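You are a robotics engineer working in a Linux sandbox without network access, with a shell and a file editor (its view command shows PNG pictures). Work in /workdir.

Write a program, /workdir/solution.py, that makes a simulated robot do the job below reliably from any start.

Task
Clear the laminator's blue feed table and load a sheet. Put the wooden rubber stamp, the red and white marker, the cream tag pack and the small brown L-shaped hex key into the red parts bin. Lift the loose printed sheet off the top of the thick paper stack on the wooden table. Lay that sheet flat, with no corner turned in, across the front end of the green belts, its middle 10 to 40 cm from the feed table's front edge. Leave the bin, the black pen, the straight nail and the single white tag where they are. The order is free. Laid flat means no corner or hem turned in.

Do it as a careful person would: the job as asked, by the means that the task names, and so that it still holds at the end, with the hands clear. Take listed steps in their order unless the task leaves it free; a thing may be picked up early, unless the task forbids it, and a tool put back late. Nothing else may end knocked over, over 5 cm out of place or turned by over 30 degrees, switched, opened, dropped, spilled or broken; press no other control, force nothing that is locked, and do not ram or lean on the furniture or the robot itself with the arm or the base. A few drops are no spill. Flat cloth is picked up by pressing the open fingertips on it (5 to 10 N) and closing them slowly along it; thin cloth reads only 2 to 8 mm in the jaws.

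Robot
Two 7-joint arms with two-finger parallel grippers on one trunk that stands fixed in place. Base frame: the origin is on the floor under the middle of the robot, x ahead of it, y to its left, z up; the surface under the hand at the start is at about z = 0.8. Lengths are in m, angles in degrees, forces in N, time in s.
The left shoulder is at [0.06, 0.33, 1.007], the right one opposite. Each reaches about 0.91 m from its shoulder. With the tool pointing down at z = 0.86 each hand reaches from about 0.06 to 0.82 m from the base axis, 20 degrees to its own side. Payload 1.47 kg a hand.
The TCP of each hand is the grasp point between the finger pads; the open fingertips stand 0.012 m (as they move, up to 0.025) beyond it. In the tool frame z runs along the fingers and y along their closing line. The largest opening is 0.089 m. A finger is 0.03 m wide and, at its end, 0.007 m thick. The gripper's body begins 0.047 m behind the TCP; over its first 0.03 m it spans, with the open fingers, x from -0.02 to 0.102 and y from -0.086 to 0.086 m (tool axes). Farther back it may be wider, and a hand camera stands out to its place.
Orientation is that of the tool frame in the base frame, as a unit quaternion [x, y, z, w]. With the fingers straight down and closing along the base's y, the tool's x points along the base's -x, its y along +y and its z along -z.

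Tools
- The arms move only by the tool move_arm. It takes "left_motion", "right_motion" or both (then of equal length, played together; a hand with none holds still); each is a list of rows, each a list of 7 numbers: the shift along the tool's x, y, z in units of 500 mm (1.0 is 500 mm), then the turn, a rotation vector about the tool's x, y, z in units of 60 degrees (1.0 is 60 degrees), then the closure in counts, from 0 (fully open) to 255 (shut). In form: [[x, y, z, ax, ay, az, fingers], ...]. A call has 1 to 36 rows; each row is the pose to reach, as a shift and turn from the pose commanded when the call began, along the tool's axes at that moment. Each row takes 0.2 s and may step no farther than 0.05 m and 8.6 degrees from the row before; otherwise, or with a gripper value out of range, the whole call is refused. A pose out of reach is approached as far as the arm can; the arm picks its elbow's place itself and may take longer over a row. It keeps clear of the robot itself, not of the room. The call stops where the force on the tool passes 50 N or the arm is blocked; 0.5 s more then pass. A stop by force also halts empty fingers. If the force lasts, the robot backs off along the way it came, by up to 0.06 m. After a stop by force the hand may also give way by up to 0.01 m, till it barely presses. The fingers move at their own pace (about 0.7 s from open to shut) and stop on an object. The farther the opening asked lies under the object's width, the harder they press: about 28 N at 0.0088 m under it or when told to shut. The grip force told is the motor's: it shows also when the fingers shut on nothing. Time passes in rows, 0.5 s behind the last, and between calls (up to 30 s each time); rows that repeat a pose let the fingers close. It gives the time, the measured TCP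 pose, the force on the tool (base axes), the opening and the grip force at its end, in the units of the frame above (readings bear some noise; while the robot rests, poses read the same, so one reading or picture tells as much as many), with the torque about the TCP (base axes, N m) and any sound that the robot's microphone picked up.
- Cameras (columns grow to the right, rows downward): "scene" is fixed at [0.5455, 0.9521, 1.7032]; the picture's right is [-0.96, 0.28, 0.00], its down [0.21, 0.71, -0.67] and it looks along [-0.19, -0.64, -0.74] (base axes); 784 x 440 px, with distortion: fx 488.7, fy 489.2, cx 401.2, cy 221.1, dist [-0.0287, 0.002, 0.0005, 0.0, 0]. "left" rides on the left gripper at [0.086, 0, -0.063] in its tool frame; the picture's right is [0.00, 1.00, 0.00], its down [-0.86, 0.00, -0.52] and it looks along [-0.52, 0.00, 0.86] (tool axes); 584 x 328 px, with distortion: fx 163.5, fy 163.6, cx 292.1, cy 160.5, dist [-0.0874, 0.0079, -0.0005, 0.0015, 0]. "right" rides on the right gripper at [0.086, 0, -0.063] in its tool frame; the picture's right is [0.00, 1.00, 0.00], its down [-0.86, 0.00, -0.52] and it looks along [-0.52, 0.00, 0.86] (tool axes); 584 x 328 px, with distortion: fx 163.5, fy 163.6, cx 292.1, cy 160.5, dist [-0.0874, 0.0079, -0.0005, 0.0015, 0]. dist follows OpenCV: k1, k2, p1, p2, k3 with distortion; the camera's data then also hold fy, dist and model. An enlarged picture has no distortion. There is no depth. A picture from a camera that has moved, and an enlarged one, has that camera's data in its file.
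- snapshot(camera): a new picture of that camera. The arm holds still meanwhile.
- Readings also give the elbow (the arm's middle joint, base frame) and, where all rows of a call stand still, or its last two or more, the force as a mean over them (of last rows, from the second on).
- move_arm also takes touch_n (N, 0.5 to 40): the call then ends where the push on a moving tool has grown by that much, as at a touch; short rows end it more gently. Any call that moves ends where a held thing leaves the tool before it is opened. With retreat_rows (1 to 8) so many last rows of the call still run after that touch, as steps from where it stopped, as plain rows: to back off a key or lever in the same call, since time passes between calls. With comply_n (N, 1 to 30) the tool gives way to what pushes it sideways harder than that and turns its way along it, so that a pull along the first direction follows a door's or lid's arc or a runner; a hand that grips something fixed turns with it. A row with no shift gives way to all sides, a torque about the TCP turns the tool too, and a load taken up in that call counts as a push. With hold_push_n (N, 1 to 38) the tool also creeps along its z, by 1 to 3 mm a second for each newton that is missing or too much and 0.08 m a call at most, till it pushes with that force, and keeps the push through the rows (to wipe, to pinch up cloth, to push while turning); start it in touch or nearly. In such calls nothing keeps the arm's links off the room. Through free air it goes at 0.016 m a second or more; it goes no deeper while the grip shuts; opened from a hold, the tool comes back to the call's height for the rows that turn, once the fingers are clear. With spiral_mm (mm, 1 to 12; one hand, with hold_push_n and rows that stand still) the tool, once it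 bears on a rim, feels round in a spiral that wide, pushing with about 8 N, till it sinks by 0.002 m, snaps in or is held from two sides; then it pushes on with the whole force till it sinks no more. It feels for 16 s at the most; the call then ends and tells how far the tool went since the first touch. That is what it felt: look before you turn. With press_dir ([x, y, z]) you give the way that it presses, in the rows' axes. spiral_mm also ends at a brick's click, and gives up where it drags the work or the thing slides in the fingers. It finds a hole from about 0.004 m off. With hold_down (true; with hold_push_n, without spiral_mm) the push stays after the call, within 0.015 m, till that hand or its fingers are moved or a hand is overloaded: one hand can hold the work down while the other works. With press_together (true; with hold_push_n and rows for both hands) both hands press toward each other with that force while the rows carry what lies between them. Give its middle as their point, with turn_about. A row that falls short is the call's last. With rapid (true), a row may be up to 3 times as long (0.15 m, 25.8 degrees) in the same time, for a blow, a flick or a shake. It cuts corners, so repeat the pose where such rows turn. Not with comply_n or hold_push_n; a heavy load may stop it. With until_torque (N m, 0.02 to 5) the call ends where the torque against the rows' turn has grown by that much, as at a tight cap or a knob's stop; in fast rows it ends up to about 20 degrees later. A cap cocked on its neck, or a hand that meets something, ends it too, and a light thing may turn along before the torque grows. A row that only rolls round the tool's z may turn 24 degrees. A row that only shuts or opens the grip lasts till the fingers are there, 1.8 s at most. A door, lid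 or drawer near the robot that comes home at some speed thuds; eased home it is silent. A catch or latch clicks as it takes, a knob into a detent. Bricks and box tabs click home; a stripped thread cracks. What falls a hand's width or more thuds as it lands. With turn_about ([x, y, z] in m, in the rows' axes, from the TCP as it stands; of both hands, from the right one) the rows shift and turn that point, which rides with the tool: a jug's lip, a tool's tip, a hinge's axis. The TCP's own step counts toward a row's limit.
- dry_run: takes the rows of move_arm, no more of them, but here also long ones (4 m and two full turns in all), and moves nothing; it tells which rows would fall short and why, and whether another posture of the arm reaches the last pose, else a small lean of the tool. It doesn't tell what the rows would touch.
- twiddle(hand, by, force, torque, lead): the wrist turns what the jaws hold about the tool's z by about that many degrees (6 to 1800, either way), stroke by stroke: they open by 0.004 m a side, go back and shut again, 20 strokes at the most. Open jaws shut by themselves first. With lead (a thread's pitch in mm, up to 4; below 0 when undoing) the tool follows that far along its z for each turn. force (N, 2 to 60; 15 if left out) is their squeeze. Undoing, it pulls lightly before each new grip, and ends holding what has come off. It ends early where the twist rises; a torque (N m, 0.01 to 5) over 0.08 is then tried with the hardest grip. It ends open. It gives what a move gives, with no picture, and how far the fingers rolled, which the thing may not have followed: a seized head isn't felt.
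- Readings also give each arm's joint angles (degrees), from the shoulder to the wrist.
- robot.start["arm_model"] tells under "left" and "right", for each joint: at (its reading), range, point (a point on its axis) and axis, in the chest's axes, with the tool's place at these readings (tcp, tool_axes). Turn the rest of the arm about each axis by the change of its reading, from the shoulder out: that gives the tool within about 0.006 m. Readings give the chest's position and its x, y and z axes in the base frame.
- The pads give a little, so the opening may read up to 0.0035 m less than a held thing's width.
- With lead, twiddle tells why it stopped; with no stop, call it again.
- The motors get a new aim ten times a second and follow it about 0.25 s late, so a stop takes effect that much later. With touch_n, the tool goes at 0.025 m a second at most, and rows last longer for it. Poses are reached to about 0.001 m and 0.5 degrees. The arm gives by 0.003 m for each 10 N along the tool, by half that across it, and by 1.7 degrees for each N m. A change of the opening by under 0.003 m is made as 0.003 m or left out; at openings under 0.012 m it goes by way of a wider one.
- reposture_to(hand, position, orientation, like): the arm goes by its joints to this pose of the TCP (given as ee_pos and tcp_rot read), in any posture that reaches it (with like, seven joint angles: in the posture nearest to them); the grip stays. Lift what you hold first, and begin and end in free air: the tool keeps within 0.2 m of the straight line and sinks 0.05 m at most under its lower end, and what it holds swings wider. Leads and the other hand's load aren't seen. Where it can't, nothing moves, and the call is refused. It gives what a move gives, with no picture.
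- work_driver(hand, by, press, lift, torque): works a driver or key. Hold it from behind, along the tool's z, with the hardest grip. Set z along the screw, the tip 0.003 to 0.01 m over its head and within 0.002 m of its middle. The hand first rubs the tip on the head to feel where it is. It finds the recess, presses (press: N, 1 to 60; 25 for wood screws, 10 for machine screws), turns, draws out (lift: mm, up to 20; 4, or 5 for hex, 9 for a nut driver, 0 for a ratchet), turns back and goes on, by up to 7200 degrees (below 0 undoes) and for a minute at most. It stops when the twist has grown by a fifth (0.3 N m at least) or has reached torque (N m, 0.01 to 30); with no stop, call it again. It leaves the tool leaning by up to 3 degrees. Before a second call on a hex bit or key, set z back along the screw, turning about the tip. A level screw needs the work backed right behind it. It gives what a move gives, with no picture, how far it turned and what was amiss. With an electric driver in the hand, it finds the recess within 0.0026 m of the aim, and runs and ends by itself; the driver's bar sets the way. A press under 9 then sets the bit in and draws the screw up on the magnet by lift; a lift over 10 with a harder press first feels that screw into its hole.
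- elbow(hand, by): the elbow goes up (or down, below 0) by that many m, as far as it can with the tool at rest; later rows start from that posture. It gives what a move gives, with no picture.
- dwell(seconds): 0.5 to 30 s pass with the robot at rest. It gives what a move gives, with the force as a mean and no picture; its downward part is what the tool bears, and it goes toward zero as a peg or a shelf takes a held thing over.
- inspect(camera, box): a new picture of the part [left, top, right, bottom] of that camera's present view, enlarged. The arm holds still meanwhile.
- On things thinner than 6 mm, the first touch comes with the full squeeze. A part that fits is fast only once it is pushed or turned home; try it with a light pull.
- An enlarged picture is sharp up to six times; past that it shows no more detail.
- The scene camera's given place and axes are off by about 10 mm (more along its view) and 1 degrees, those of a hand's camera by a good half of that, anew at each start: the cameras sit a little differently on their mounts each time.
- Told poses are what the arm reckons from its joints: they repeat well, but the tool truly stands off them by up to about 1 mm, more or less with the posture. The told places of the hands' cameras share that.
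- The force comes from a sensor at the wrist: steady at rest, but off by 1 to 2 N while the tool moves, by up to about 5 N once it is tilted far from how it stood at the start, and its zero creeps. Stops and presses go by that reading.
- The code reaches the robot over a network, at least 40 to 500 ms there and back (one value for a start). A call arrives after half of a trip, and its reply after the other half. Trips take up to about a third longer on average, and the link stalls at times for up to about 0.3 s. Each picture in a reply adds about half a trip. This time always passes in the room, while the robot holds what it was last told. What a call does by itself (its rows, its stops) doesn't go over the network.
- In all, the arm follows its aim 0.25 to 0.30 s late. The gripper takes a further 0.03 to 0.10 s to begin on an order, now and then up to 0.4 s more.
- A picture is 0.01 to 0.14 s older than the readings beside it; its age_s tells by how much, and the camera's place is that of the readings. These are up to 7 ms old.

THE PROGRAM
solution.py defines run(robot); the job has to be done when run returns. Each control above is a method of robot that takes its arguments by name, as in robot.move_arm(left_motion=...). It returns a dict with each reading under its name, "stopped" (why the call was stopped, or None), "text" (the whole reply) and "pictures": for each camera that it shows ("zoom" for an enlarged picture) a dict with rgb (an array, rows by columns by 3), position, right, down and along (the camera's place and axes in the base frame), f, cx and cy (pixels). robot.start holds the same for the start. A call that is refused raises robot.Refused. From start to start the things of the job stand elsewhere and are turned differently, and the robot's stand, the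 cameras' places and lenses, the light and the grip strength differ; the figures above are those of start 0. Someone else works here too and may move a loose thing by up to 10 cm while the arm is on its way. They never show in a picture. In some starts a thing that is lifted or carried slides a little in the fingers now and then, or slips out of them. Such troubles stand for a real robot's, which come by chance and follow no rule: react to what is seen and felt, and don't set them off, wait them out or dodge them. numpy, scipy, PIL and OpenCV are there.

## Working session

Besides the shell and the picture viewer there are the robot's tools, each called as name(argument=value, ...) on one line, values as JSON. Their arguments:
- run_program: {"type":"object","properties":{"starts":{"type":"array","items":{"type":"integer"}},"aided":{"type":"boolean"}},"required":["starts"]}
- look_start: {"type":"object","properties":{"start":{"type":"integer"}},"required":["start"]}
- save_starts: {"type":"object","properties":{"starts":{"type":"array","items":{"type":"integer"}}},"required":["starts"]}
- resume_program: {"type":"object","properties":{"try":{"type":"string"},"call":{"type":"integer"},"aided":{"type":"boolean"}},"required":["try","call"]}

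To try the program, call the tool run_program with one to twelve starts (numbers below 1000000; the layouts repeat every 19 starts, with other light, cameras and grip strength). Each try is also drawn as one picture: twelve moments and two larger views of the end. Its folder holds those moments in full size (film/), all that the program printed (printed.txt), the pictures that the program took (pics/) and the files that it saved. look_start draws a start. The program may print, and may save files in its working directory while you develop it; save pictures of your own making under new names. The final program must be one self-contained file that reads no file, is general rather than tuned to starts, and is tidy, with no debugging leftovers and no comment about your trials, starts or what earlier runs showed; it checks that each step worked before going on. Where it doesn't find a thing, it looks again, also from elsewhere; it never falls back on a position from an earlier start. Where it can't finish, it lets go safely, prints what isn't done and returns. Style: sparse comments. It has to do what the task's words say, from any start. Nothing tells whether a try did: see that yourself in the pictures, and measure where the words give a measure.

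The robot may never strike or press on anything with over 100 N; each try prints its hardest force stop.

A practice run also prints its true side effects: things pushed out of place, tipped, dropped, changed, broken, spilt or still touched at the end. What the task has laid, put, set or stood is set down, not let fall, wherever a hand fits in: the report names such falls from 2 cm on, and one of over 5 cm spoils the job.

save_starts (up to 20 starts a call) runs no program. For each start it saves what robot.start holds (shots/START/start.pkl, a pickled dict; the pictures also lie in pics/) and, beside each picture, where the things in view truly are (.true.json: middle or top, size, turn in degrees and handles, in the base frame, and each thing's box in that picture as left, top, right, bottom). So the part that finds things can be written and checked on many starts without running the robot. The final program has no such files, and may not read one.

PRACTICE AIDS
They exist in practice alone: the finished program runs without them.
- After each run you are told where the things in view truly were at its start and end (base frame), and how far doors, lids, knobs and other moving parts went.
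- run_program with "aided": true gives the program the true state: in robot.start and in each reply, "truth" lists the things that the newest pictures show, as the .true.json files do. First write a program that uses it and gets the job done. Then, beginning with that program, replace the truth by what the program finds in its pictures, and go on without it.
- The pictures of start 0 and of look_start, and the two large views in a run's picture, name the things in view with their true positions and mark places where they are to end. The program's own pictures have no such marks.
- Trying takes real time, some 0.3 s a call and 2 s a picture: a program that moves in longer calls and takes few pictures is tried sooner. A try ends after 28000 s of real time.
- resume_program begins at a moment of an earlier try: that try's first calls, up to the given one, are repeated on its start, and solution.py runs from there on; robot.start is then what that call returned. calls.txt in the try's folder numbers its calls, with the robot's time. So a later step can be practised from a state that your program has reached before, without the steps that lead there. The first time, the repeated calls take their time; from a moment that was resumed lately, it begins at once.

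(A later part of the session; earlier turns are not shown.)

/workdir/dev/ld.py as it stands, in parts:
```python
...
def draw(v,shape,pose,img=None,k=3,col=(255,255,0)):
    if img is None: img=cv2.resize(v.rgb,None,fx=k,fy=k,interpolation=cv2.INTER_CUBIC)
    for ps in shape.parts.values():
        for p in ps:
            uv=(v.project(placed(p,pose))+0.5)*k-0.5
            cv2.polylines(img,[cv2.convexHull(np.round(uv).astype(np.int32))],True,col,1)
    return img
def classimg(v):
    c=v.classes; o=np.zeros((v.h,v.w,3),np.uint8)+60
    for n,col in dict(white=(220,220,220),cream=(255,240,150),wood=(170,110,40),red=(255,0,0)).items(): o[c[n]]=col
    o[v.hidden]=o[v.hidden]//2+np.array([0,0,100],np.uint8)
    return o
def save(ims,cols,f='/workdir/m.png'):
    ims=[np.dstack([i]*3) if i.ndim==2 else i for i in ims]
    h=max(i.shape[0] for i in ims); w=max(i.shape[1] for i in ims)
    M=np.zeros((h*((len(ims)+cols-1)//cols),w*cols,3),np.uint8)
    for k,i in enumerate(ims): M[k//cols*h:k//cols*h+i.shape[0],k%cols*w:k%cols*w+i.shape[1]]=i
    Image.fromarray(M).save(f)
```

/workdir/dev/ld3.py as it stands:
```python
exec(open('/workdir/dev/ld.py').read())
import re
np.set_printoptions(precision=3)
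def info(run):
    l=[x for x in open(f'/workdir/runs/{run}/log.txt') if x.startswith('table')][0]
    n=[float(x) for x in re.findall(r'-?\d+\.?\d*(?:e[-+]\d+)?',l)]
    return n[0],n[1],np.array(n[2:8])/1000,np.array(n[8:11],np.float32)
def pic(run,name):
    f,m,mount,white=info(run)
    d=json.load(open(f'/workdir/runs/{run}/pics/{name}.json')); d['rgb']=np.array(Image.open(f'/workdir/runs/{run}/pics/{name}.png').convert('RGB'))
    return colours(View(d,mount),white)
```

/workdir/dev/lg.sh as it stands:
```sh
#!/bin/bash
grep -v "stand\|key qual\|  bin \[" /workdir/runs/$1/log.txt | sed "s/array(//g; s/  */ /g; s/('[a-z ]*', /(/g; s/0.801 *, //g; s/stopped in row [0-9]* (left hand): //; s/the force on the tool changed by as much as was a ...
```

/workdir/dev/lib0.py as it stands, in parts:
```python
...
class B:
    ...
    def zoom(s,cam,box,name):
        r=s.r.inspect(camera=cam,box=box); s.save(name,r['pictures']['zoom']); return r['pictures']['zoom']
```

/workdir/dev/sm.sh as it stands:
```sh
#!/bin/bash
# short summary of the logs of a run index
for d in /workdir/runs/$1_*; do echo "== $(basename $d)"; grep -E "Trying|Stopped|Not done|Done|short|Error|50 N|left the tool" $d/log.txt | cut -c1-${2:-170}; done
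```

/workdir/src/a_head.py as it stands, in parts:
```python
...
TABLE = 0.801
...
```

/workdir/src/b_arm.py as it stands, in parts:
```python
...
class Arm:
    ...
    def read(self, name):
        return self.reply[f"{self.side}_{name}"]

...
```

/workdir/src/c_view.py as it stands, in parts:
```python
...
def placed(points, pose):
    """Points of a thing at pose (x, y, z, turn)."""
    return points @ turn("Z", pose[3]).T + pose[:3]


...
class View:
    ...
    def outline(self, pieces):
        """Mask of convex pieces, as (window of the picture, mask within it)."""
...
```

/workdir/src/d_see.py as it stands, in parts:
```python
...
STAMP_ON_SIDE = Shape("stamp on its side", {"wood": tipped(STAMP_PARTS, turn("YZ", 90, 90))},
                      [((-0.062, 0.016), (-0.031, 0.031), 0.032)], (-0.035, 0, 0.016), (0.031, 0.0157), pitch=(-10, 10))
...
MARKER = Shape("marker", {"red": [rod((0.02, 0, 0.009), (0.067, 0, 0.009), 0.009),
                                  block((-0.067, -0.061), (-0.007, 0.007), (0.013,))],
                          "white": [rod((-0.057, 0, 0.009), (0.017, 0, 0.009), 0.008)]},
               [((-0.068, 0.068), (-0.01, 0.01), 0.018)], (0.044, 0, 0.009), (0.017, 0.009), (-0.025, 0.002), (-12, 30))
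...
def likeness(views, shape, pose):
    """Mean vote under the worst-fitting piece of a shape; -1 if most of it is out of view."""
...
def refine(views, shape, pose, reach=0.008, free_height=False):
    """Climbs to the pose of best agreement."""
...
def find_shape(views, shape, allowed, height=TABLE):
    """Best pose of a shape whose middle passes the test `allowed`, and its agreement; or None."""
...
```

run_program(starts=[133,134,135,137,138,140,145,146,147,150,122,123])

```text
start 133: the program ran to its end; ended at 270 s after 129 calls; force stops 0; side effects: none; picture: runs/026_start133/film.png
truly, at the start (base frame, m): rubber stamp middle [0.51, -0.108, 0.84], turned -102.0 degrees; parts bin middle [0.73, 0.11, 0.864], turned 0.0 degrees; hex key middle [0.545, 0.225, 0.803], turned 74.0 degrees; outsize tag pack middle [0.335, -0.037, 0.819], turned -83.0 degrees; marker pen middle [0.44, -0.02, 0.809], turned 0.0 degrees; printed sheet middle [0.395, 0.711, 1.048], its own corners [[0.2, 0.905, 1.048], [0.291, 0.457, 1.048], [0.59, 0.518, 1.048], [0.499, 0.966, 1.048]], 100% lying open; feed belts top [0.44, 0.115, 0.802], turned -90.0 degrees
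truly, at the end (base frame, m): rubber stamp middle [0.71, 0.045, 0.844], turned -7.0 degrees; parts bin middle [0.73, 0.11, 0.864], turned 0.0 degrees; outsize tag pack middle [0.72, 0.102, 0.837], turned 4.0 degrees; marker pen middle [0.734, 0.104, 0.814], turned -61.0 degrees; printed sheet middle [0.433, 0.116, 0.802], its own corners [[0.281, 0.345, 0.802], [0.281, -0.112, 0.802], [0.586, -0.113, 0.802], [0.586, 0.344, 0.802]], 100% lying open; feed belts top [0.44, 0.115, 0.802], turned -90.0 degrees; front belt roller middle [0.254, 0.116, 0.774], turned to 0.0 degrees (shut 0.0, open 360.0)
truly, parts that move: front belt roller turns from 0 (shut) to 360 (open) degrees: 0 at the start, 0 to 0 on the way, 0 at the end; side guide slides from 0 (shut) to 30 (open) mm: 0 at the start, 0 to 0 on the way, 0 at the end; guide clamp screw turns from 0 (shut) to 180 (open) degrees: 0 at the start, 0 to 0 on the way, 0 at the end; conveyor belts slides from 0 (shut) to 500000 (open) mm: 0 at the start, 0 to 0 on the way, 0 at the end; knee stop slides from 0 (shut) to 8 (open) mm: 0 at the start, 0 to 0 on the way, 0 at the end

start 134: the program ran to its end; ended at 335 s after 131 calls; force stops 0; side effects: none; picture: runs/026_start134/film.png
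truly, at the start (base frame, m): rubber stamp middle [0.5, 0.326, 0.84], turned -81.0 degrees; parts bin middle [0.73, 0.21, 0.864], turned 0.0 degrees; outsize tag pack middle [0.322, 0.209, 0.819], turned -11.0 degrees; marker pen middle [0.468, 0.05, 0.809], turned 161.0 degrees; printed sheet middle [0.395, 0.811, 1.048], its own corners [[0.2, 1.005, 1.048], [0.291, 0.557, 1.048], [0.59, 0.618, 1.048], [0.499, 1.066, 1.048]], 100% lying open; feed belts top [0.44, 0.215, 0.802], turned -90.0 degrees
truly, at the end (base frame, m): rubber stamp middle [0.711, 0.196, 0.853], turned -179.0 degrees; parts bin middle [0.73, 0.21, 0.864], turned 0.0 degrees; outsize tag pack middle [0.726, 0.158, 0.833], turned -3.0 degrees; marker pen middle [0.734, 0.22, 0.815], turned 119.0 degrees; printed sheet middle [0.439, 0.214, 0.802], its own corners [[0.29, 0.445, 0.802], [0.283, -0.012, 0.802], [0.588, -0.017, 0.802], [0.595, 0.44, 0.802]], 100% lying open; feed belts top [0.44, 0.215, 0.802], turned -90.0 degrees; front belt roller middle [0.254, 0.216, 0.774], turned to 0.0 degrees (shut 0.0, open 360.0)
truly, parts that move: front belt roller turns from 0 (shut) to 360 (open) degrees: 0 at the start, 0 to 0 on the way, 0 at the end; side guide slides from 0 (shut) to 30 (open) mm: 0 at the start, 0 to 0 on the way, 0 at the end; guide clamp screw turns from 0 (shut) to 180 (open) degrees: 0 at the start, 0 to 0 on the way, 0 at the end; knee stop slides from 0 (shut) to 8 (open) mm: 0 at the start, 0 to 0 on the way, 0 at the end; conveyor belts slides from 0 (shut) to 500000 (open) mm: 0 at the start, 0 to 0 on the way, 0 at the end

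start 135: the program ran to its end; ended at 276 s after 131 calls; force stops 0; side effects: none; picture: runs/026_start135/film.png
truly, at the start (base frame, m): rubber stamp middle [0.509, 0.171, 0.84], turned -124.0 degrees; parts bin middle [0.73, 0.11, 0.864], turned 0.0 degrees; hex key middle [0.501, 0.019, 0.803], turned 103.0 degrees; outsize tag pack middle [0.326, 0.111, 0.819], turned 101.0 degrees; marker pen middle [0.403, -0.043, 0.809], turned -14.0 degrees; printed sheet middle [0.395, 0.711, 1.048], its own corners [[0.2, 0.905, 1.048], [0.291, 0.457, 1.048], [0.59, 0.518, 1.048], [0.499, 0.966, 1.048]], 100% lying open; feed belts top [0.44, 0.115, 0.802], turned -90.0 degrees; front belt roller middle [0.254, 0.116, 0.774], turned to 0.0 degrees (shut 0.0, open 360.0)
truly, at the end (base frame, m): rubber stamp middle [0.751, 0.034, 0.844], turned 179.0 degrees; parts bin middle [0.73, 0.11, 0.864], turned 0.0 degrees; outsize tag pack middle [0.719, 0.107, 0.838], turned 138.0 degrees; marker pen middle [0.741, 0.116, 0.817], turned -111.0 degrees; printed sheet middle [0.439, 0.112, 0.802], its own corners [[0.29, 0.343, 0.802], [0.283, -0.114, 0.802], [0.588, -0.119, 0.802], [0.595, 0.338, 0.802]], 100% lying open; feed belts top [0.44, 0.115, 0.802], turned -90.0 degrees; front belt roller middle [0.254, 0.116, 0.774], turned to 0.0 degrees (shut 0.0, open 360.0)
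truly, parts that move: front belt roller turns from 0 (shut) to 360 (open) degrees: 0 at the start, 0 to 0 on the way, 0 at the end; side guide slides from 0 (shut) to 30 (open) mm: 0 at the start, 0 to 0 on the way, 0 at the end; guide clamp screw turns from 0 (shut) to 180 (open) degrees: 0 at the start, 0 to 0 on the way, 0 at the end; conveyor belts slides from 0 (shut) to 500000 (open) mm: 0 at the start, 0 to 0 on the way, -0 at the end

start 137: the program ran to its end; ended at 393 s after 154 calls; force stops 0; side effects: none; picture: runs/026_start137/film.png
truly, at the start (base frame, m): rubber stamp middle [0.563, 0.269, 0.84], turned -76.0 degrees; parts bin middle [0.73, 0.16, 0.864], turned 0.0 degrees; hex key middle [0.417, 0.071, 0.803], turned -66.0 degrees; outsize tag pack middle [0.524, 0.213, 0.819], turned -26.0 degrees; marker pen middle [0.396, -0.002, 0.809], turned -171.0 degrees; printed sheet middle [0.395, 0.761, 1.048], its own corners [[0.2, 0.955, 1.048], [0.291, 0.507, 1.048], [0.59, 0.568, 1.048], [0.499, 1.016, 1.048]], 100% lying open; feed belts top [0.44, 0.165, 0.802], turned -90.0 degrees; front belt roller middle [0.254, 0.166, 0.774], turned to 0.0 degrees (shut 0.0, open 360.0); guide clamp screw middle [0.5, 0.538, 0.859], turned to 0.0 degrees (shut 0.0, open 180.0); blank tag middle [0.487, 0.461, 0.8], its own corners [[0.434, 0.471, 0.8], [0.443, 0.43, 0.8], [0.539, 0.451, 0.8], [0.53, 0.492, 0.8]], 100% lying open
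truly, at the end (base frame, m): rubber stamp middle [0.718, 0.109, 0.844], turned -66.0 degrees; parts bin middle [0.73, 0.16, 0.864], turned 0.0 degrees; outsize tag pack middle [0.74, 0.176, 0.838], turned 2.0 degrees; marker pen middle [0.73, 0.168, 0.815], turned 118.0 degrees; printed sheet middle [0.435, 0.167, 0.802], its own corners [[0.285, 0.397, 0.802], [0.281, -0.06, 0.802], [0.586, -0.063, 0.802], [0.59, 0.394, 0.802]], 100% lying open; feed belts top [0.44, 0.165, 0.802], turned -90.0 degrees; front belt roller middle [0.254, 0.166, 0.774], turned to 0.0 degrees (shut 0.0, open 360.0)
truly, parts that move: front belt roller turns from 0 (shut) to 360 (open) degrees: 0 at the start, 0 to 0 on the way, 0 at the end; guide clamp screw turns from 0 (shut) to 180 (open) degrees: 0 at the start, 0 to 0 on the way, 0 at the end; side guide slides from 0 (shut) to 30 (open) mm: 0 at the start, 0 to 0 on the way, 0 at the end; knee stop slides from 0 (shut) to 8 (open) mm: 0 at the start, 0 to 0 on the way, 0 at the end; conveyor belts slides from 0 (shut) to 500000 (open) mm: 0 at the start, 0 to 0 on the way, 0 at the end

start 138: the program ran to its end; ended at 366 s after 171 calls; force stops 0; side effects: none; picture: runs/026_start138/film.png
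truly, at the start (base frame, m): rubber stamp middle [0.502, 0.271, 0.84], turned -150.0 degrees; parts bin middle [0.73, 0.16, 0.864], turned 0.0 degrees; hex key middle [0.423, 0.274, 0.803], turned -165.0 degrees; outsize tag pack middle [0.367, 0.372, 0.819], turned 165.0 degrees; marker pen middle [0.381, 0.019, 0.809], turned -6.0 degrees; printed sheet middle [0.395, 0.761, 1.048], its own corners [[0.2, 0.955, 1.048], [0.291, 0.507, 1.048], [0.59, 0.568, 1.048], [0.499, 1.016, 1.048]], 100% lying open; feed belts top [0.44, 0.165, 0.802], turned -90.0 degrees; guide clamp screw middle [0.5, 0.538, 0.859], turned to 0.0 degrees (shut 0.0, open 180.0)
truly, at the end (base frame, m): rubber stamp middle [0.714, 0.179, 0.829], turned 90.0 degrees; parts bin middle [0.73, 0.16, 0.864], turned 0.0 degrees; outsize tag pack middle [0.727, 0.11, 0.834], turned 177.0 degrees; marker pen middle [0.737, 0.17, 0.817], turned -60.0 degrees; printed sheet middle [0.442, 0.163, 0.802], its own corners [[0.295, 0.395, 0.802], [0.283, -0.062, 0.802], [0.588, -0.069, 0.802], [0.6, 0.388, 0.802]], 100% lying open; feed belts top [0.44, 0.165, 0.802], turned -90.0 degrees; front belt roller middle [0.254, 0.166, 0.774], turned to 0.0 degrees (shut 0.0, open 360.0)
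truly, parts that move: guide clamp screw turns from 0 (shut) to 180 (open) degrees: 0 at the start, 0 to 0 on the way, 0 at the end; front belt roller turns from 0 (shut) to 360 (open) degrees: 0 at the start, 0 to 0 on the way, 0 at the end; side guide slides from 0 (shut) to 30 (open) mm: 0 at the start, 0 to 0 on the way, 0 at the end; conveyor belts slides from 0 (shut) to 500000 (open) mm: 0 at the start, 0 to 0.1 on the way, 0.1 at the end

start 140: the program ran to its end; ended at 301 s after 131 calls; force stops 0; side effects: none; picture: runs/026_start140/film.png
truly, at the start (base frame, m): rubber stamp middle [0.545, 0.161, 0.84], turned 123.0 degrees; parts bin middle [0.73, 0.11, 0.864], turned 0.0 degrees; hex key middle [0.362, 0.023, 0.803], turned 131.0 degrees; outsize tag pack middle [0.433, 0.321, 0.819], turned 9.0 degrees; marker pen middle [0.447, 0.18, 0.809], turned 3.0 degrees; printed sheet middle [0.395, 0.711, 1.048], its own corners [[0.2, 0.905, 1.048], [0.291, 0.457, 1.048], [0.59, 0.518, 1.048], [0.499, 0.966, 1.048]], 100% lying open; feed belts top [0.44, 0.115, 0.802], turned -90.0 degrees; front belt roller middle [0.254, 0.116, 0.774], turned to 0.0 degrees (shut 0.0, open 360.0); printed sheet bundle middle [0.394, 0.741, 1.032], turned -79.0 degrees
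truly, at the end (base frame, m): rubber stamp middle [0.719, 0.062, 0.844], turned 117.0 degrees; parts bin middle [0.73, 0.11, 0.864], turned 0.0 degrees; outsize tag pack middle [0.748, 0.137, 0.838], turned 14.0 degrees; marker pen middle [0.733, 0.115, 0.817], turned -62.0 degrees; printed sheet middle [0.44, 0.112, 0.802], its own corners [[0.289, 0.341, 0.802], [0.286, -0.116, 0.802], [0.591, -0.118, 0.802], [0.594, 0.339, 0.802]], 100% lying open; feed belts top [0.44, 0.115, 0.802], turned -90.0 degrees; front belt roller middle [0.254, 0.116, 0.774], turned to 0.0 degrees (shut 0.0, open 360.0)
truly, parts that move: front belt roller turns from 0 (shut) to 360 (open) degrees: 0 at the start, 0 to 0 on the way, 0 at the end; side guide slides from 0 (shut) to 30 (open) mm: 0 at the start, 0 to 0 on the way, 0 at the end; guide clamp screw turns from 0 (shut) to 180 (open) degrees: 0 at the start, 0 to 0 on the way, 0 at the end; knee stop slides from 0 (shut) to 8 (open) mm: 0 at the start, 0 to 0 on the way, 0 at the end; conveyor belts slides from 0 (shut) to 500000 (open) mm: 0 at the start, 0 to 0 on the way, 0 at the end

start 145: the program ran to its end; ended at 302 s after 132 calls; force stops 0; side effects: none; picture: runs/026_start145/film.png
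truly, at the start (base frame, m): rubber stamp middle [0.608, 0.113, 0.84], turned 77.0 degrees; parts bin middle [0.73, 0.11, 0.864], turned 0.0 degrees; hex key middle [0.385, -0.059, 0.803], turned -31.0 degrees; outsize tag pack middle [0.428, 0.187, 0.819], turned -124.0 degrees; marker pen middle [0.531, -0.029, 0.809], turned 7.0 degrees; printed sheet middle [0.395, 0.711, 1.048], its own corners [[0.2, 0.905, 1.048], [0.291, 0.457, 1.048], [0.59, 0.518, 1.048], [0.499, 0.966, 1.048]], 100% lying open; feed belts top [0.44, 0.115, 0.802], turned -90.0 degrees
truly, at the end (base frame, m): rubber stamp middle [0.767, 0.05, 0.844], turned 98.0 degrees; parts bin middle [0.73, 0.11, 0.864], turned 0.0 degrees; outsize tag pack middle [0.734, 0.13, 0.827], turned 133.0 degrees; marker pen middle [0.703, 0.105, 0.813], turned 120.0 degrees; printed sheet middle [0.442, 0.111, 0.802], its own corners [[0.295, 0.343, 0.802], [0.285, -0.114, 0.802], [0.59, -0.121, 0.802], [0.6, 0.336, 0.802]], 100% lying open; feed belts top [0.44, 0.115, 0.802], turned -90.0 degrees; front belt roller middle [0.254, 0.116, 0.774], turned to 0.0 degrees (shut 0.0, open 360.0)
truly, parts that move: front belt roller turns from 0 (shut) to 360 (open) degrees: 0 at the start, 0 to 0 on the way, 0 at the end; side guide slides from 0 (shut) to 30 (open) mm: 0 at the start, 0 to 0 on the way, 0 at the end; guide clamp screw turns from 0 (shut) to 180 (open) degrees: 0 at the start, 0 to 0 on the way, 0 at the end; knee stop slides from 0 (shut) to 8 (open) mm: 0 at the start, 0 to 0 on the way, 0 at the end; conveyor belts slides from 0 (shut) to 500000 (open) mm: 0 at the start, 0 to 0 on the way, -0 at the end

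start 146: the program ran to its end; ended at 289 s after 129 calls; force stops 0; side effects: none; picture: runs/026_start146/film.png
truly, at the start (base frame, m): rubber stamp middle [0.522, 0.218, 0.84], turned 151.0 degrees; parts bin middle [0.78, 0.06, 0.864], turned 0.0 degrees; hex key middle [0.363, 0.067, 0.803], turned -172.0 degrees; outsize tag pack middle [0.493, 0.125, 0.819], turned -165.0 degrees; marker pen middle [0.555, -0.089, 0.809], turned -27.0 degrees; printed sheet middle [0.445, 0.661, 1.048], its own corners [[0.25, 0.855, 1.048], [0.341, 0.407, 1.048], [0.64, 0.468, 1.048], [0.549, 0.916, 1.048]], 100% lying open; feed belts top [0.49, 0.065, 0.802], turned -90.0 degrees; front belt roller middle [0.304, 0.066, 0.774], turned to 0.0 degrees (shut 0.0, open 360.0)
truly, at the end (base frame, m): rubber stamp middle [0.767, 0.008, 0.844], turned 117.0 degrees; parts bin middle [0.78, 0.06, 0.864], turned 0.0 degrees; outsize tag pack middle [0.751, 0.104, 0.823], turned 122.0 degrees; marker pen middle [0.825, 0.048, 0.816], turned -82.0 degrees; printed sheet middle [0.418, 0.066, 0.802], its own corners [[0.265, 0.294, 0.802], [0.265, -0.163, 0.802], [0.57, -0.162, 0.802], [0.57, 0.295, 0.802]], 100% lying open; feed belts top [0.49, 0.065, 0.802], turned -90.0 degrees; front belt roller middle [0.304, 0.066, 0.774], turned to 0.0 degrees (shut 0.0, open 360.0)
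truly, parts that move: front belt roller turns from 0 (shut) to 360 (open) degrees: 0 at the start, 0 to 0 on the way, 0 at the end; side guide slides from 0 (shut) to 30 (open) mm: 0 at the start, 0 to 0 on the way, 0 at the end; guide clamp screw turns from 0 (shut) to 180 (open) degrees: 0 at the start, 0 to 0 on the way, 0 at the end; knee stop slides from 0 (shut) to 8 (open) mm: 0 at the start, 0 to 0 on the way, 0 at the end; conveyor belts slides from 0 (shut) to 500000 (open) mm: 0 at the start, 0 to 0 on the way, 0 at the end

start 147: the program ran to its end; ended at 320 s after 134 calls; force stops 0; side effects: none; picture: runs/026_start147/film.png
truly, at the start (base frame, m): rubber stamp middle [0.492, 0.156, 0.84], turned 6.0 degrees; parts bin middle [0.73, 0.16, 0.864], turned 0.0 degrees; hex key middle [0.444, 0.373, 0.803], turned -96.0 degrees; outsize tag pack middle [0.394, 0.22, 0.819], turned 22.0 degrees; marker pen middle [0.548, 0.03, 0.809], turned 1.0 degrees; printed sheet middle [0.395, 0.761, 1.048], its own corners [[0.2, 0.955, 1.048], [0.291, 0.507, 1.048], [0.59, 0.568, 1.048], [0.499, 1.016, 1.048]], 100% lying open; feed belts top [0.44, 0.165, 0.802], turned -90.0 degrees; guide clamp screw middle [0.5, 0.538, 0.859], turned to 0.0 degrees (shut 0.0, open 180.0); printed sheet bundle middle [0.394, 0.791, 1.032], turned -79.0 degrees; printed sheet bundle middle [0.395, 0.791, 1.009], turned -78.0 degrees; printed sheet bundle middle [0.396, 0.791, 0.987], turned -79.0 degrees; blank tag middle [0.486, 0.461, 0.8], its own corners [[0.434, 0.471, 0.8], [0.443, 0.43, 0.8], [0.539, 0.451, 0.8], [0.53, 0.492, 0.8]], 100% lying open; side guide middle [0.575, 0.447, 0.823], slid to 0.0 (shut 0.0, open 0.03); printed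 sheet bundle middle [0.395, 0.792, 0.964], turned -79.0 degrees; pen cap middle [0.551, 0.443, 0.805], turned -89.0 degrees; printed sheet bundle middle [0.395, 0.791, 0.941], turned -79.0 degrees
truly, at the end (base frame, m): rubber stamp middle [0.759, 0.21, 0.846], turned 126.0 degrees; parts bin middle [0.73, 0.16, 0.864], turned 0.0 degrees; outsize tag pack middle [0.729, 0.106, 0.834], turned 177.0 degrees; marker pen middle [0.736, 0.163, 0.815], turned -61.0 degrees; printed sheet middle [0.428, 0.166, 0.802], its own corners [[0.27, 0.391, 0.802], [0.281, -0.066, 0.802], [0.585, -0.059, 0.802], [0.575, 0.398, 0.802]], 100% lying open; feed belts top [0.44, 0.165, 0.802], turned -90.0 degrees; front belt roller middle [0.254, 0.166, 0.774], turned to 0.0 degrees (shut 0.0, open 360.0)
truly, parts that move: guide clamp screw turns from 0 (shut) to 180 (open) degrees: 0 at the start, 0 to 0 on the way, 0 at the end; side guide slides from 0 (shut) to 30 (open) mm: 0 at the start, 0 to 0 on the way, 0 at the end; front belt roller turns from 0 (shut) to 360 (open) degrees: 0 at the start, 0 to 0 on the way, 0 at the end; conveyor belts slides from 0 (shut) to 500000 (open) mm: 0.1 at the start, 0.1 to 0.1 on the way, 0.1 at the end; knee stop slides from 0 (shut) to 8 (open) mm: 0 at the start, 0 to 0 on the way, 0 at the end

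start 150: the program ran to its end; ended at 319 s after 149 calls; force stops 0; side effects: none; picture: runs/026_start150/film.png
truly, at the start (base frame, m): rubber stamp middle [0.425, 0.182, 0.84], turned -6.0 degrees; parts bin middle [0.73, 0.11, 0.864], turned 0.0 degrees; hex key middle [0.432, 0.016, 0.803], turned 179.0 degrees; outsize tag pack middle [0.47, 0.276, 0.819], turned 170.0 degrees; marker pen middle [0.354, -0.059, 0.809], turned 4.0 degrees; printed sheet middle [0.395, 0.711, 1.048], its own corners [[0.2, 0.905, 1.048], [0.291, 0.457, 1.048], [0.59, 0.518, 1.048], [0.499, 0.966, 1.048]], 100% lying open; feed belts top [0.44, 0.115, 0.802], turned -90.0 degrees; front belt roller middle [0.254, 0.116, 0.774], turned to 0.0 degrees (shut 0.0, open 360.0)
truly, at the end (base frame, m): rubber stamp middle [0.712, 0.045, 0.844], turned -6.0 degrees; parts bin middle [0.73, 0.11, 0.864], turned 0.0 degrees; hex key middle [0.737, 0.153, 0.807], turned 154.0 degrees; outsize tag pack middle [0.72, 0.107, 0.837], turned -176.0 degrees; marker pen middle [0.737, 0.116, 0.815], turned 116.0 degrees; printed sheet middle [0.438, 0.113, 0.802], its own corners [[0.29, 0.344, 0.802], [0.282, -0.113, 0.802], [0.587, -0.118, 0.802], [0.595, 0.339, 0.802]], 100% lying open; feed belts top [0.44, 0.115, 0.802], turned -90.0 degrees; front belt roller middle [0.254, 0.116, 0.774], turned to 0.0 degrees (shut 0.0, open 360.0)
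truly, parts that move: front belt roller turns from 0 (shut) to 360 (open) degrees: 0 at the start, 0 to 0 on the way, 0 at the end; side guide slides from 0 (shut) to 30 (open) mm: 0 at the start, 0 to 0 on the way, 0 at the end; guide clamp screw turns from 0 (shut) to 180 (open) degrees: 0 at the start, 0 to 0 on the way, 0 at the end; conveyor belts slides from 0 (shut) to 500000 (open) mm: 0 at the start, 0 to 0 on the way, 0 at the end

start 122: the program ran to its end; ended at 302 s after 133 calls; force stops 0; side effects: none; picture: runs/026_start122/film.png
truly, at the start (base frame, m): rubber stamp middle [0.53, 0.07, 0.84], turned -90.0 degrees; parts bin middle [0.73, 0.11, 0.864], turned 0.0 degrees; hex key middle [0.432, 0.107, 0.803], turned -90.0 degrees; outsize tag pack middle [0.32, 0.17, 0.819], turned -90.0 degrees; marker pen middle [0.44, -0.02, 0.809], turned 0.0 degrees; printed sheet middle [0.395, 0.711, 1.048], its own corners [[0.2, 0.905, 1.048], [0.291, 0.457, 1.048], [0.59, 0.518, 1.048], [0.499, 0.966, 1.048]], 100% lying open; feed belts top [0.44, 0.115, 0.802], turned -90.0 degrees; printed sheet bundle middle [0.394, 0.741, 1.032], turned -79.0 degrees; printed sheet bundle middle [0.395, 0.741, 1.009], turned -78.0 degrees; guide clamp screw middle [0.5, 0.488, 0.859], turned to 0.0 degrees (shut 0.0, open 180.0); printed sheet bundle middle [0.396, 0.741, 0.987], turned -79.0 degrees; printed sheet bundle middle [0.395, 0.741, 0.964], turned -79.0 degrees; printed sheet bundle middle [0.395, 0.741, 0.941], turned -79.0 degrees; blank tag middle [0.487, 0.411, 0.8], its own corners [[0.434, 0.421, 0.8], [0.443, 0.38, 0.8], [0.539, 0.401, 0.8], [0.53, 0.442, 0.8]], 100% lying open; side guide middle [0.576, 0.397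, 0.823], slid to 0.0 (shut 0.0, open 0.03); pen cap middle [0.551, 0.393, 0.805], turned -89.0 degrees
truly, at the end (base frame, m): rubber stamp middle [0.761, 0.161, 0.846], turned -60.0 degrees; parts bin middle [0.73, 0.11, 0.864], turned 0.0 degrees; outsize tag pack middle [0.721, 0.095, 0.836], turned 179.0 degrees; marker pen middle [0.738, 0.111, 0.814], turned -64.0 degrees; printed sheet middle [0.432, 0.112, 0.802], its own corners [[0.275, 0.338, 0.802], [0.284, -0.119, 0.802], [0.589, -0.113, 0.802], [0.58, 0.344, 0.802]], 100% lying open; feed belts top [0.44, 0.115, 0.802], turned -90.0 degrees; front belt roller middle [0.254, 0.116, 0.774], turned to 0.0 degrees (shut 0.0, open 360.0)
truly, parts that move: guide clamp screw turns from 0 (shut) to 180 (open) degrees: 0 at the start, 0 to 0 on the way, 0 at the end; side guide slides from 0 (shut) to 30 (open) mm: 0 at the start, 0 to 0 on the way, 0 at the end; front belt roller turns from 0 (shut) to 360 (open) degrees: 0 at the start, 0 to 0 on the way, 0 at the end; knee stop slides from 0 (shut) to 8 (open) mm: 0 at the start, 0 to 0 on the way, 0 at the end; conveyor belts slides from 0 (shut) to 500000 (open) mm: 0 at the start, 0 to 0 on the way, 0 at the end

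start 123: the program ran to its end; ended at 290 s after 130 calls; force stops 0; side effects: none; picture: runs/026_start123/film.png
truly, at the start (base frame, m): rubber stamp middle [0.53, 0.12, 0.84], turned -90.0 degrees; parts bin middle [0.73, 0.16, 0.864], turned 0.0 degrees; hex key middle [0.432, 0.157, 0.803], turned -90.0 degrees; outsize tag pack middle [0.32, 0.22, 0.819], turned -90.0 degrees; marker pen middle [0.44, 0.03, 0.809], turned 0.0 degrees; printed sheet middle [0.395, 0.761, 1.048], its own corners [[0.2, 0.955, 1.048], [0.291, 0.507, 1.048], [0.59, 0.568, 1.048], [0.499, 1.016, 1.048]], 100% lying open; feed belts top [0.44, 0.165, 0.802], turned -90.0 degrees
truly, at the end (base frame, m): rubber stamp middle [0.752, 0.096, 0.844], turned -123.0 degrees; parts bin middle [0.73, 0.16, 0.864], turned 0.0 degrees; hex key middle [0.727, 0.199, 0.807], turned 151.0 degrees; outsize tag pack middle [0.719, 0.165, 0.834], turned 132.0 degrees; marker pen middle [0.748, 0.159, 0.815], turned -113.0 degrees; printed sheet middle [0.434, 0.163, 0.802], its own corners [[0.278, 0.389, 0.802], [0.285, -0.068, 0.802], [0.59, -0.063, 0.802], [0.583, 0.394, 0.802]], 100% lying open; feed belts top [0.44, 0.165, 0.802], turned -90.0 degrees; front belt roller middle [0.254, 0.166, 0.774], turned to 0.0 degrees (shut 0.0, open 360.0)
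truly, parts that move: front belt roller turns from 0 (shut) to 360 (open) degrees: 0 at the start, 0 to 0 on the way, 0 at the end; side guide slides from 0 (shut) to 30 (open) mm: 0 at the start, 0 to 0 on the way, 0 at the end; guide clamp screw turns from 0 (shut) to 180 (open) degrees: 0 at the start, 0 to 0 on the way, 0 at the end; conveyor belts slides from 0 (shut) to 500000 (open) mm: 0 at the start, 0 to 0 on the way, 0 at the end
```

```bash
cd /workdir && cp solution.py dev/solution_026.py && dev/sm.sh 026
```

```text
== 026_start122
Done.
== 026_start123
Done.
== 026_start133
Done.
== 026_start134
   stop left stopped in row 5 (left hand): the held thing left the tool; the commanded pose is now the  [0.5814, 0.3346, 0.8266] [-0.3, -0.3, 0.4] 0.0348
Done.
== 026_start135
Done.
== 026_start137
Trying again: the marker is no longer where it lay.
Trying again: the marker is no longer where it lay.
Done.
== 026_start138
   stop left stopped in row 5 (left hand): the held thing left the tool; the commanded pose is now the  [0.3906, 0.3636, 0.9652] [-0.6, -0.3, 0.2] 0.0
Trying again: the tag pack slipped out.
   stop left stopped in row 4 (left hand): the held thing left the tool; the commanded pose is now the  [0.5409, 0.2471, 1.0276] [-0.1, -0.5, 0.4] 0.0
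Trying again: the stamp slipped out.
Done.
== 026_start140
Done.
== 026_start145
Done.
== 026_start146
Done.
== 026_start147
   stop left stopped in row 2 (left hand): the held thing left the tool; the commanded pose is now the  [0.4474, 0.3859, 0.8239] [0.5, 0.0, 0.2] 0.0532
Done.
== 026_start150
   stop left stopped in row 6 (left hand): the held thing left the tool; the commanded pose is now the  [0.4944, 0.2698, 0.9839] [-0.3, 0.3, 0.2] 0.0
Trying again: the tag pack slipped out.
Done.
```

```bash
cd /workdir && dev/lg.sh 026_start137 | sed -n 9,34p; echo; dev/lg.sh 026_start138 | sed -n 20,62p;  echo; dev/lg.sh 026_start134 | sed -n 2,12p; ls runs/026_start137/pics/*.png | xargs -n1 basename | tr '\n' ' '
```

```text
 over bin 0.9326153846153846 [25.3, 46.0, -25.8, 53.0, 15.5, 78.9, -55.3] [0.29, 0.2469, 1.1772]
 put [ 0. 0. -0.0001] 0.0216 [0.2, -0.2, 2.2]
 in bin hex key [ 0.7374 0.1947 0.805 -57.0704] [ 0.737 0.1953 0.805 -61.1523]
survey {'stamp': ([ 0.5661, 0.2701, 107.0759])), 'tag pack': ([ 0.5255, 0.214 , -26.4911])), 'marker': ([ 0.3951, -0.0021, -170.5655]))}
plan marker [ 54. 9. 1. 4. 12. -62. 1. -0. 1.] [24. 9. 18. 19. 54.] 0 0.035
close marker None
Trying again: the marker is no longer where it lay.
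 in bin marker None [0.7301 0.1607 0.805 0.2428]
survey {'stamp': ([ 0.5662, 0.2703, 108. ])), 'tag pack': ([ 0.5255, 0.2139, -26.4911])), 'marker': ([ 0.3953, -0.0019, -170.5655]))}
plan marker [ -1. 8. 0. 4. 12. -62. -0. 0. 0.] [24. 9. 18. 20. 54.] 0 0.035
close marker None
Trying again: the marker is no longer where it lay.
 in bin marker None [0.7301 0.1607 0.805 0.2428]
survey {'stamp': ([ 0.5666, 0.2708, 106.1517])), 'tag pack': ([ 0.5255, 0.214 , -26.4911])), 'marker': ([ 0.3955, -0.0023, -170.9931]))}
plan marker [126. 9. 1. 4. 11. 118. -0. 0. 0.] [35. 9. 19. 19. 54.] 180 0.035
close marker [ 1.3514 -1.4043 0. -0.4276]
 down [0. 0. 0.] [-0.3, 0.1, 0.6]
 gripped [0. 0. 0.] 0.0169 [-0.5, -0.1, 0.3]
 lifted 0.0169 [18.5, -3.9, 29.1, 120.8, -6.6, 58.0, 59.4] [0.0758, 0.298, 1.3019]
 over bin 0.8896189224704336 [1.4, 45.8, 18.9, 51.5, -6.9, 78.8, -46.7] [0.304, 0.3069, 1.1762]
 stop left touch [0.7327, 0.1749, 0.837] [-0.1, 0.7, 1.2] 0.0169
 put [-0. -0.0003 0.0027] 0.0169 [-0.1, 0.7, 1.2]
 in bin marker [ 0.7325 0.1683 0.805 117.5576] [ 0.7345 0.1718 0.8079 117.9304]
survey {'stamp': ([ 0.5658, 0.2707, -72. ])), 'tag pack': ([ 0.5257, 0.2144, -26.4911]))}
plan tag pack [ 75. 12. -28. 1. 13. 0. 4. -1. 16.] [10. 8. 17. 52. 5.] 0 0.057
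close tag pack [-1.0481 -1.7479 -0. 0.6228]

 put [0.0007 0.0003 0.0015] 0.0169 [0.0, 0.1, 0.3]
 in bin marker [ 0.7365 0.169 0.805 -62.9904] [ 0.7338 0.1675 0.8078 -62.1206]
survey {'stamp': ([ 0.5029, 0.2696, -154.1517])), 'tag pack': ([ 0.3698, 0.3705, -15.7367]))}
plan tag pack [ 19. 4. 26. -7. -27. -2. -8. 0. 8.] [-5. 8. 11. 22. 4.] 0 0.057
plan tag pack [-59. 10. 28. 0. -47. -1. -5. 4. 10.] [-3. 12. 18. 19. 5.] 0 0.05
close tag pack [-3.5411 0.2215 -0. 0. ]
 down [0. 0. 0.] [-0.1, -0.1, 0.0]
 gripped [0. 0. 0.] 0.038 [0.2, -0.1, 0.0]
 stop left the held thing left the tool; the commanded pose is now the [0.3906, 0.3636, 0.9652] [-0.6, -0.3, 0.2] 0.0
 lifted 0.0 [12.5, -37.1, -18.8, 151.1, -9.4, 54.8, -14.8] [-0.0698, 0.376, 1.271]
Trying again: the tag pack slipped out.
 in bin tag pack None [0.729 0.1591 0.805 0.1038]
survey {'stamp': ([ 0.5027, 0.2698, 26.7724])), 'tag pack': ([ 0.369 , 0.3719, 164.2633]))}
plan tag pack [120. 15. -25. 3. -51. 178. 2. -3. 14.] [-5. 10. 14. 25. 4.] 180 0.057
plan tag pack [ 92. 8. -28. -1. -48. -182. 7. -2. 9.] [-4. 11. 17. 18. 5.] 180 0.05
close tag pack [ -1.506 -0.1311 0. -180. ]
 down [0. 0. 0.] [-0.2, -0.1, 0.2]
 gripped [0. 0. 0.] 0.038 [-0.4, 0.0, 0.3]
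 lifted 0.038 [12.8, -35.7, -18.0, 146.6, -8.9, 60.1, -14.4] [-0.064, 0.375, 1.2741]
 over bin 0.6246498599439776 [23.0, 44.9, -6.5, 51.5, -2.0, 70.1, 17.2] [0.2869, 0.24, 1.178]
 stop left touch [0.7499, 0.1098, 0.8595] [0.0, -0.4, 0.0] 0.038
 put [ 0.0001 0.0012 -0.0007] 0.038 [0.0, -0.4, 0.0]
 in bin tag pack [ 0.7241 0.1094 0.8136 175.4244] [ 0.7282 0.1109 0.8136 -181.9559]
survey {'stamp': ([ 0.5032, 0.2691, -152.3035]))}
plan stamp [-121. 4. 0. -26. 10. 115. -0. 0. 11.] [47. 13. 10. 22. 7.] -121 0.049
close stamp [-0.0172 -0.4554 0. 6.4552]
 down [0. 0. 0.] [-0.3, -0.3, 0.3]
 gripped [0. 0. 0.] 0.0312 [-0.5, -0.3, 0.3]
 lifted 0.0312 [1.7, -5.6, 8.4, 113.9, -3.8, 72.3, 98.1] [0.0831, 0.3221, 1.304]
 stop left the held thing left the tool; the commanded pose is now the [0.5409, 0.2471, 1.0276] [-0.1, -0.5, 0.4] 0.0
Trying again: the stamp slipped out.
 in bin stamp None [0.729 0.1591 0.805 0.1038]
survey {}
survey {'stamp': ([ 0.3719, 0.2082, 165.1352]))}
plan stamp on its side [-190. -3. 0. -35. 19. 180. 5. -0. 19.] [38. 5. 13. 40. 8.] -180 0.049
close stamp [-1.1231 0.1433 0. 1.9099]
 down [0. 0. 0.] [-0.2, -0.1, 0.2]
 gripped [0. 0. 0.] 0.0312 [-0.1, 0.0, 0.3]
 lifted 0.0312 [27.1, -24.3, -5.3, 138.3, -1.8, 68.9, 10.0] [-0.003, 0.3678, 1.296]
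 over bin 0.8566308243727598 [19.1, 36.1, -8.4, 64.9, 4.3, 77.2, 11.6] [0.2652, 0.2669, 1.2128]
 stop left touch[0.6927, 0.1768, 0.8464] [-0.2, -0.1, 0.8] 0.0312
 put [ 0.0002 -0.0008 -0.0075] 0.0312 [-0.2, -0.1, 0.8]
 in bin stamp [ 0.7221 0.1789 0.8166 -169.8069] [ 0.6943 0.1777 0.8166 180.2645]

survey {'stamp': ([ 0.502 , 0.3276, -79.3794])), 'tag pack': ([ 0.3245, 0.2097, -10.7544])), 'marker': ([ 0.4684, 0.0502, 161.131 ])), 'hex key': ([ 0.5813, 0.3349, -57.8756]))}
plan hex key [ 91. 0. 0. 8. 26. 111. 0. -8. 0.] [ 7. 7. 19. 34. 54.] -170 0.045
close hex key [ 0.7492 0.5858 0. -2.4839]
 stop left touch [0.5813, 0.3351, 0.8257] [-0.2, -0.2, 0.5] 0.0452
 down [ 0.0001 0.0002 -0.0018] [-0.2, -0.2, 0.5]
 stop left the held thing left the tool; the commanded pose is now the [0.5814, 0.3346, 0.8266] [-0.3, -0.3, 0.4] 0.0348
 gripped [ 0.0002 -0.0003 -0.0009] 0.0216 [-3.0, 0.1, 7.6]
 lifted 0.0216 [16.0, 10.3, -17.9, 104.2, 3.5, 66.0, 126.7] [0.162, 0.318, 1.286]
 over bin 0.903271692745377 [2.9, 39.8, 10.4, 61.1, -10.8, 73.1, -45.9] [0.2859, 0.3091, 1.199]
 put [ 0. 0. -0.0001] 0.0216 [0.0, -0.2, 0.0]
 in bin hex key [ 0.7402 0.2367 0.805 122.8241] [ 0.7378 0.2376 0.805 110.8133]
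000_left.png 000_right.png 000_scene.png 005_left.png 009_left.png 012_left.png 014_left.png 017_left.png 020_left.png 023_zoom.png 026_zoom.png 027_zoom.png 030_zoom.png 042_left.png 053_zoom.png 057_zoom.png 058_zoom.png 061_zoom.png 065_zoom.png 070_zoom.png 073_zoom.png 074_zoom.png 077_zoom.png 081_zoom.png 086_zoom.png 088_zoom.png 089_zoom.png 092_zoom.png 094_zoom.png 104_left.png 114_zoom.png 116_zoom.png 117_zoom.png 119_zoom.png 122_zoom.png 131_left.png 139_zoom.png 142_zoom.png 143_zoom.png 145_zoom.png 147_zoom.png 156_left.png 164_zoom.png 166_zoom.png 167_zoom.png 170_zoom.png 172_left.png 189_zoom.png 
```

```bash
cd /workdir && cat > dev/t7.py <<'EOF'
exec(open('/workdir/dev/ld3.py').read())
run='026_start137'
ims=[]
for n in ('065_zoom','081_zoom','094_zoom'):
    v=pic(run,n); ims+= [v.rgb, classimg(v)]
    pose=np.array([0.3951,-0.0021,TABLE,-170.57])
    pose,sc=refine([v],MARKER,pose)
    print(pose,sc,likeness([v],MARKER,pose),find_shape([v],MARKER,lambda p:True))
    for c,ps in MARKER.parts.items():
        for p in ps:
            w,m=v.outline([placed(p,pose)]); print(c,v.votes[c][w][m].mean(), np.median(v.balanced[w][m],0), np.percentile(v.balanced[...,1],90))
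save(ims,2)
EOF
python3 dev/t7.py
```

```text
[   0.397   -0.002    0.801 -171.425] 4229.0 0.04854368932038835 (array([ 0.311, -0.016,  0.801,  9.862]), 3937.6)
red 0.9571505088377076 [127.122  27.509  26.348] 187.56424
red 0.04854368932038835 [156.058  91.046  86.869] 187.56424
white 0.8804258804258804 [191.561 195.115 191.041] 187.56424
[   0.397   -0.002    0.801 -170.57 ] 4270.8 0.06862745098039216 (array([ 0.31 , -0.015,  0.801,  8.579]), 4032.6)
red 0.9664179104477612 [129.883  27.827  26.523] 192.75981
red 0.06862745098039216 [163.356  99.562  96.803] 192.75981
white 0.8810055865921788 [197.142 200.952 196.871] 192.75981
[   0.397   -0.003    0.801 -170.57 ] 2794.4 0.6134653465346535 (array([   0.397,   -0.004,    0.801, -171.421]), 2781.4)
red 0.6134653465346535 [129.738  29.271  27.733] 181.17036
red 0.837160751565762 [154.448  44.205  40.837] 181.17036
white 0.9266900790166813 [197.344 200.915 196.479] 181.17036
```

View /workdir/m.png

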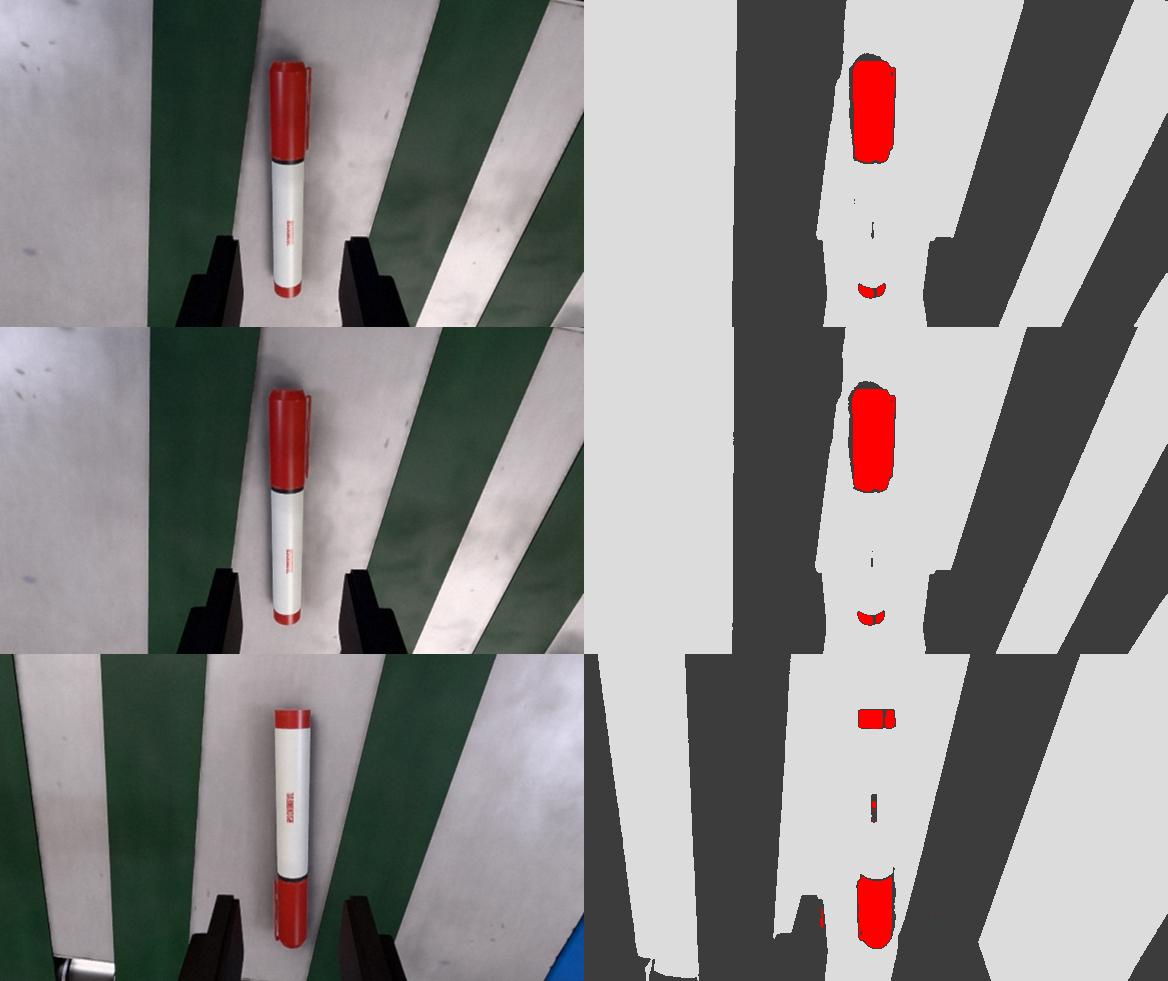

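```bash
cd /workdir && ls runs/026_start138/pics/*.png | xargs -n1 basename | tr '\n' ' '; cat > dev/t7.py <<'EOF'
exec(open('/workdir/dev/ld3.py').read())
import glob
run='026_start138'
names=[n.split('/')[-1][:-4] for n in sorted(glob.glob(f'/workdir/runs/{run}/pics/*zoom.png'))]
names=names[-14:-5]
print(names)
ims=[];V=[]
for n in names:
    v=pic(run,n); V.append(v)
    pose=np.array([0.3719,0.2082,TABLE,165.1])
    pose,sc=refine([v],STAMP_ON_SIDE,pose)
    print(n,pose,sc,likeness([v],STAMP_ON_SIDE,pose))
    if sc>0: ims+= [draw(v,STAMP_ON_SIDE,pose,k=1), classimg(v)]
save(ims,2)
EOF
python3 dev/t7.py
```

```text
000_left.png 000_right.png 000_scene.png 005_left.png 009_left.png 011_left.png 014_left.png 016_left.png 020_left.png 022_zoom.png 025_zoom.png 026_zoom.png 029_zoom.png 040_left.png 051_zoom.png 053_zoom.png 054_zoom.png 057_zoom.png 060_zoom.png 070_left.png 080_zoom.png 083_zoom.png 084_zoom.png 086_zoom.png 089_zoom.png 101_zoom.png 103_zoom.png 104_zoom.png 107_zoom.png 109_zoom.png 119_left.png 127_zoom.png 130_zoom.png 131_zoom.png 133_zoom.png 135_zoom.png 147_zoom.png 149_zoom.png 150_zoom.png 153_zoom.png 155_zoom.png 156_zoom.png 158_zoom.png 160_zoom.png 163_zoom.png 172_left.png 181_zoom.png 183_zoom.png 184_zoom.png 186_zoom.png 188_left.png 206_zoom.png ['147_zoom', '149_zoom', '150_zoom', '153_zoom', '155_zoom', '156_zoom', '158_zoom', '160_zoom', '163_zoom']
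147_zoom [  0.372   0.208   0.801 165.1  ] 0.0 -1.0
149_zoom [  0.372   0.208   0.801 165.1  ] 0.0 -1.0
150_zoom [  0.371   0.209   0.801 167.487] 1080.0 -0.24554039874081846
153_zoom [  0.372   0.208   0.801 164.145] 1281.0 -0.21368821292775667
155_zoom [  0.372   0.207   0.801 166.055] 1861.0 0.7547638773819387
156_zoom [  0.372   0.208   0.801 166.055] 1845.0 0.7678721614802355
158_zoom [  0.372   0.208   0.801 165.1  ] 0.0 -1.0
160_zoom [  0.372   0.208   0.801 165.1  ] 0.0 -1.0
163_zoom [  0.371   0.208   0.801 166.532] 11414.0 0.6553755522827688
```

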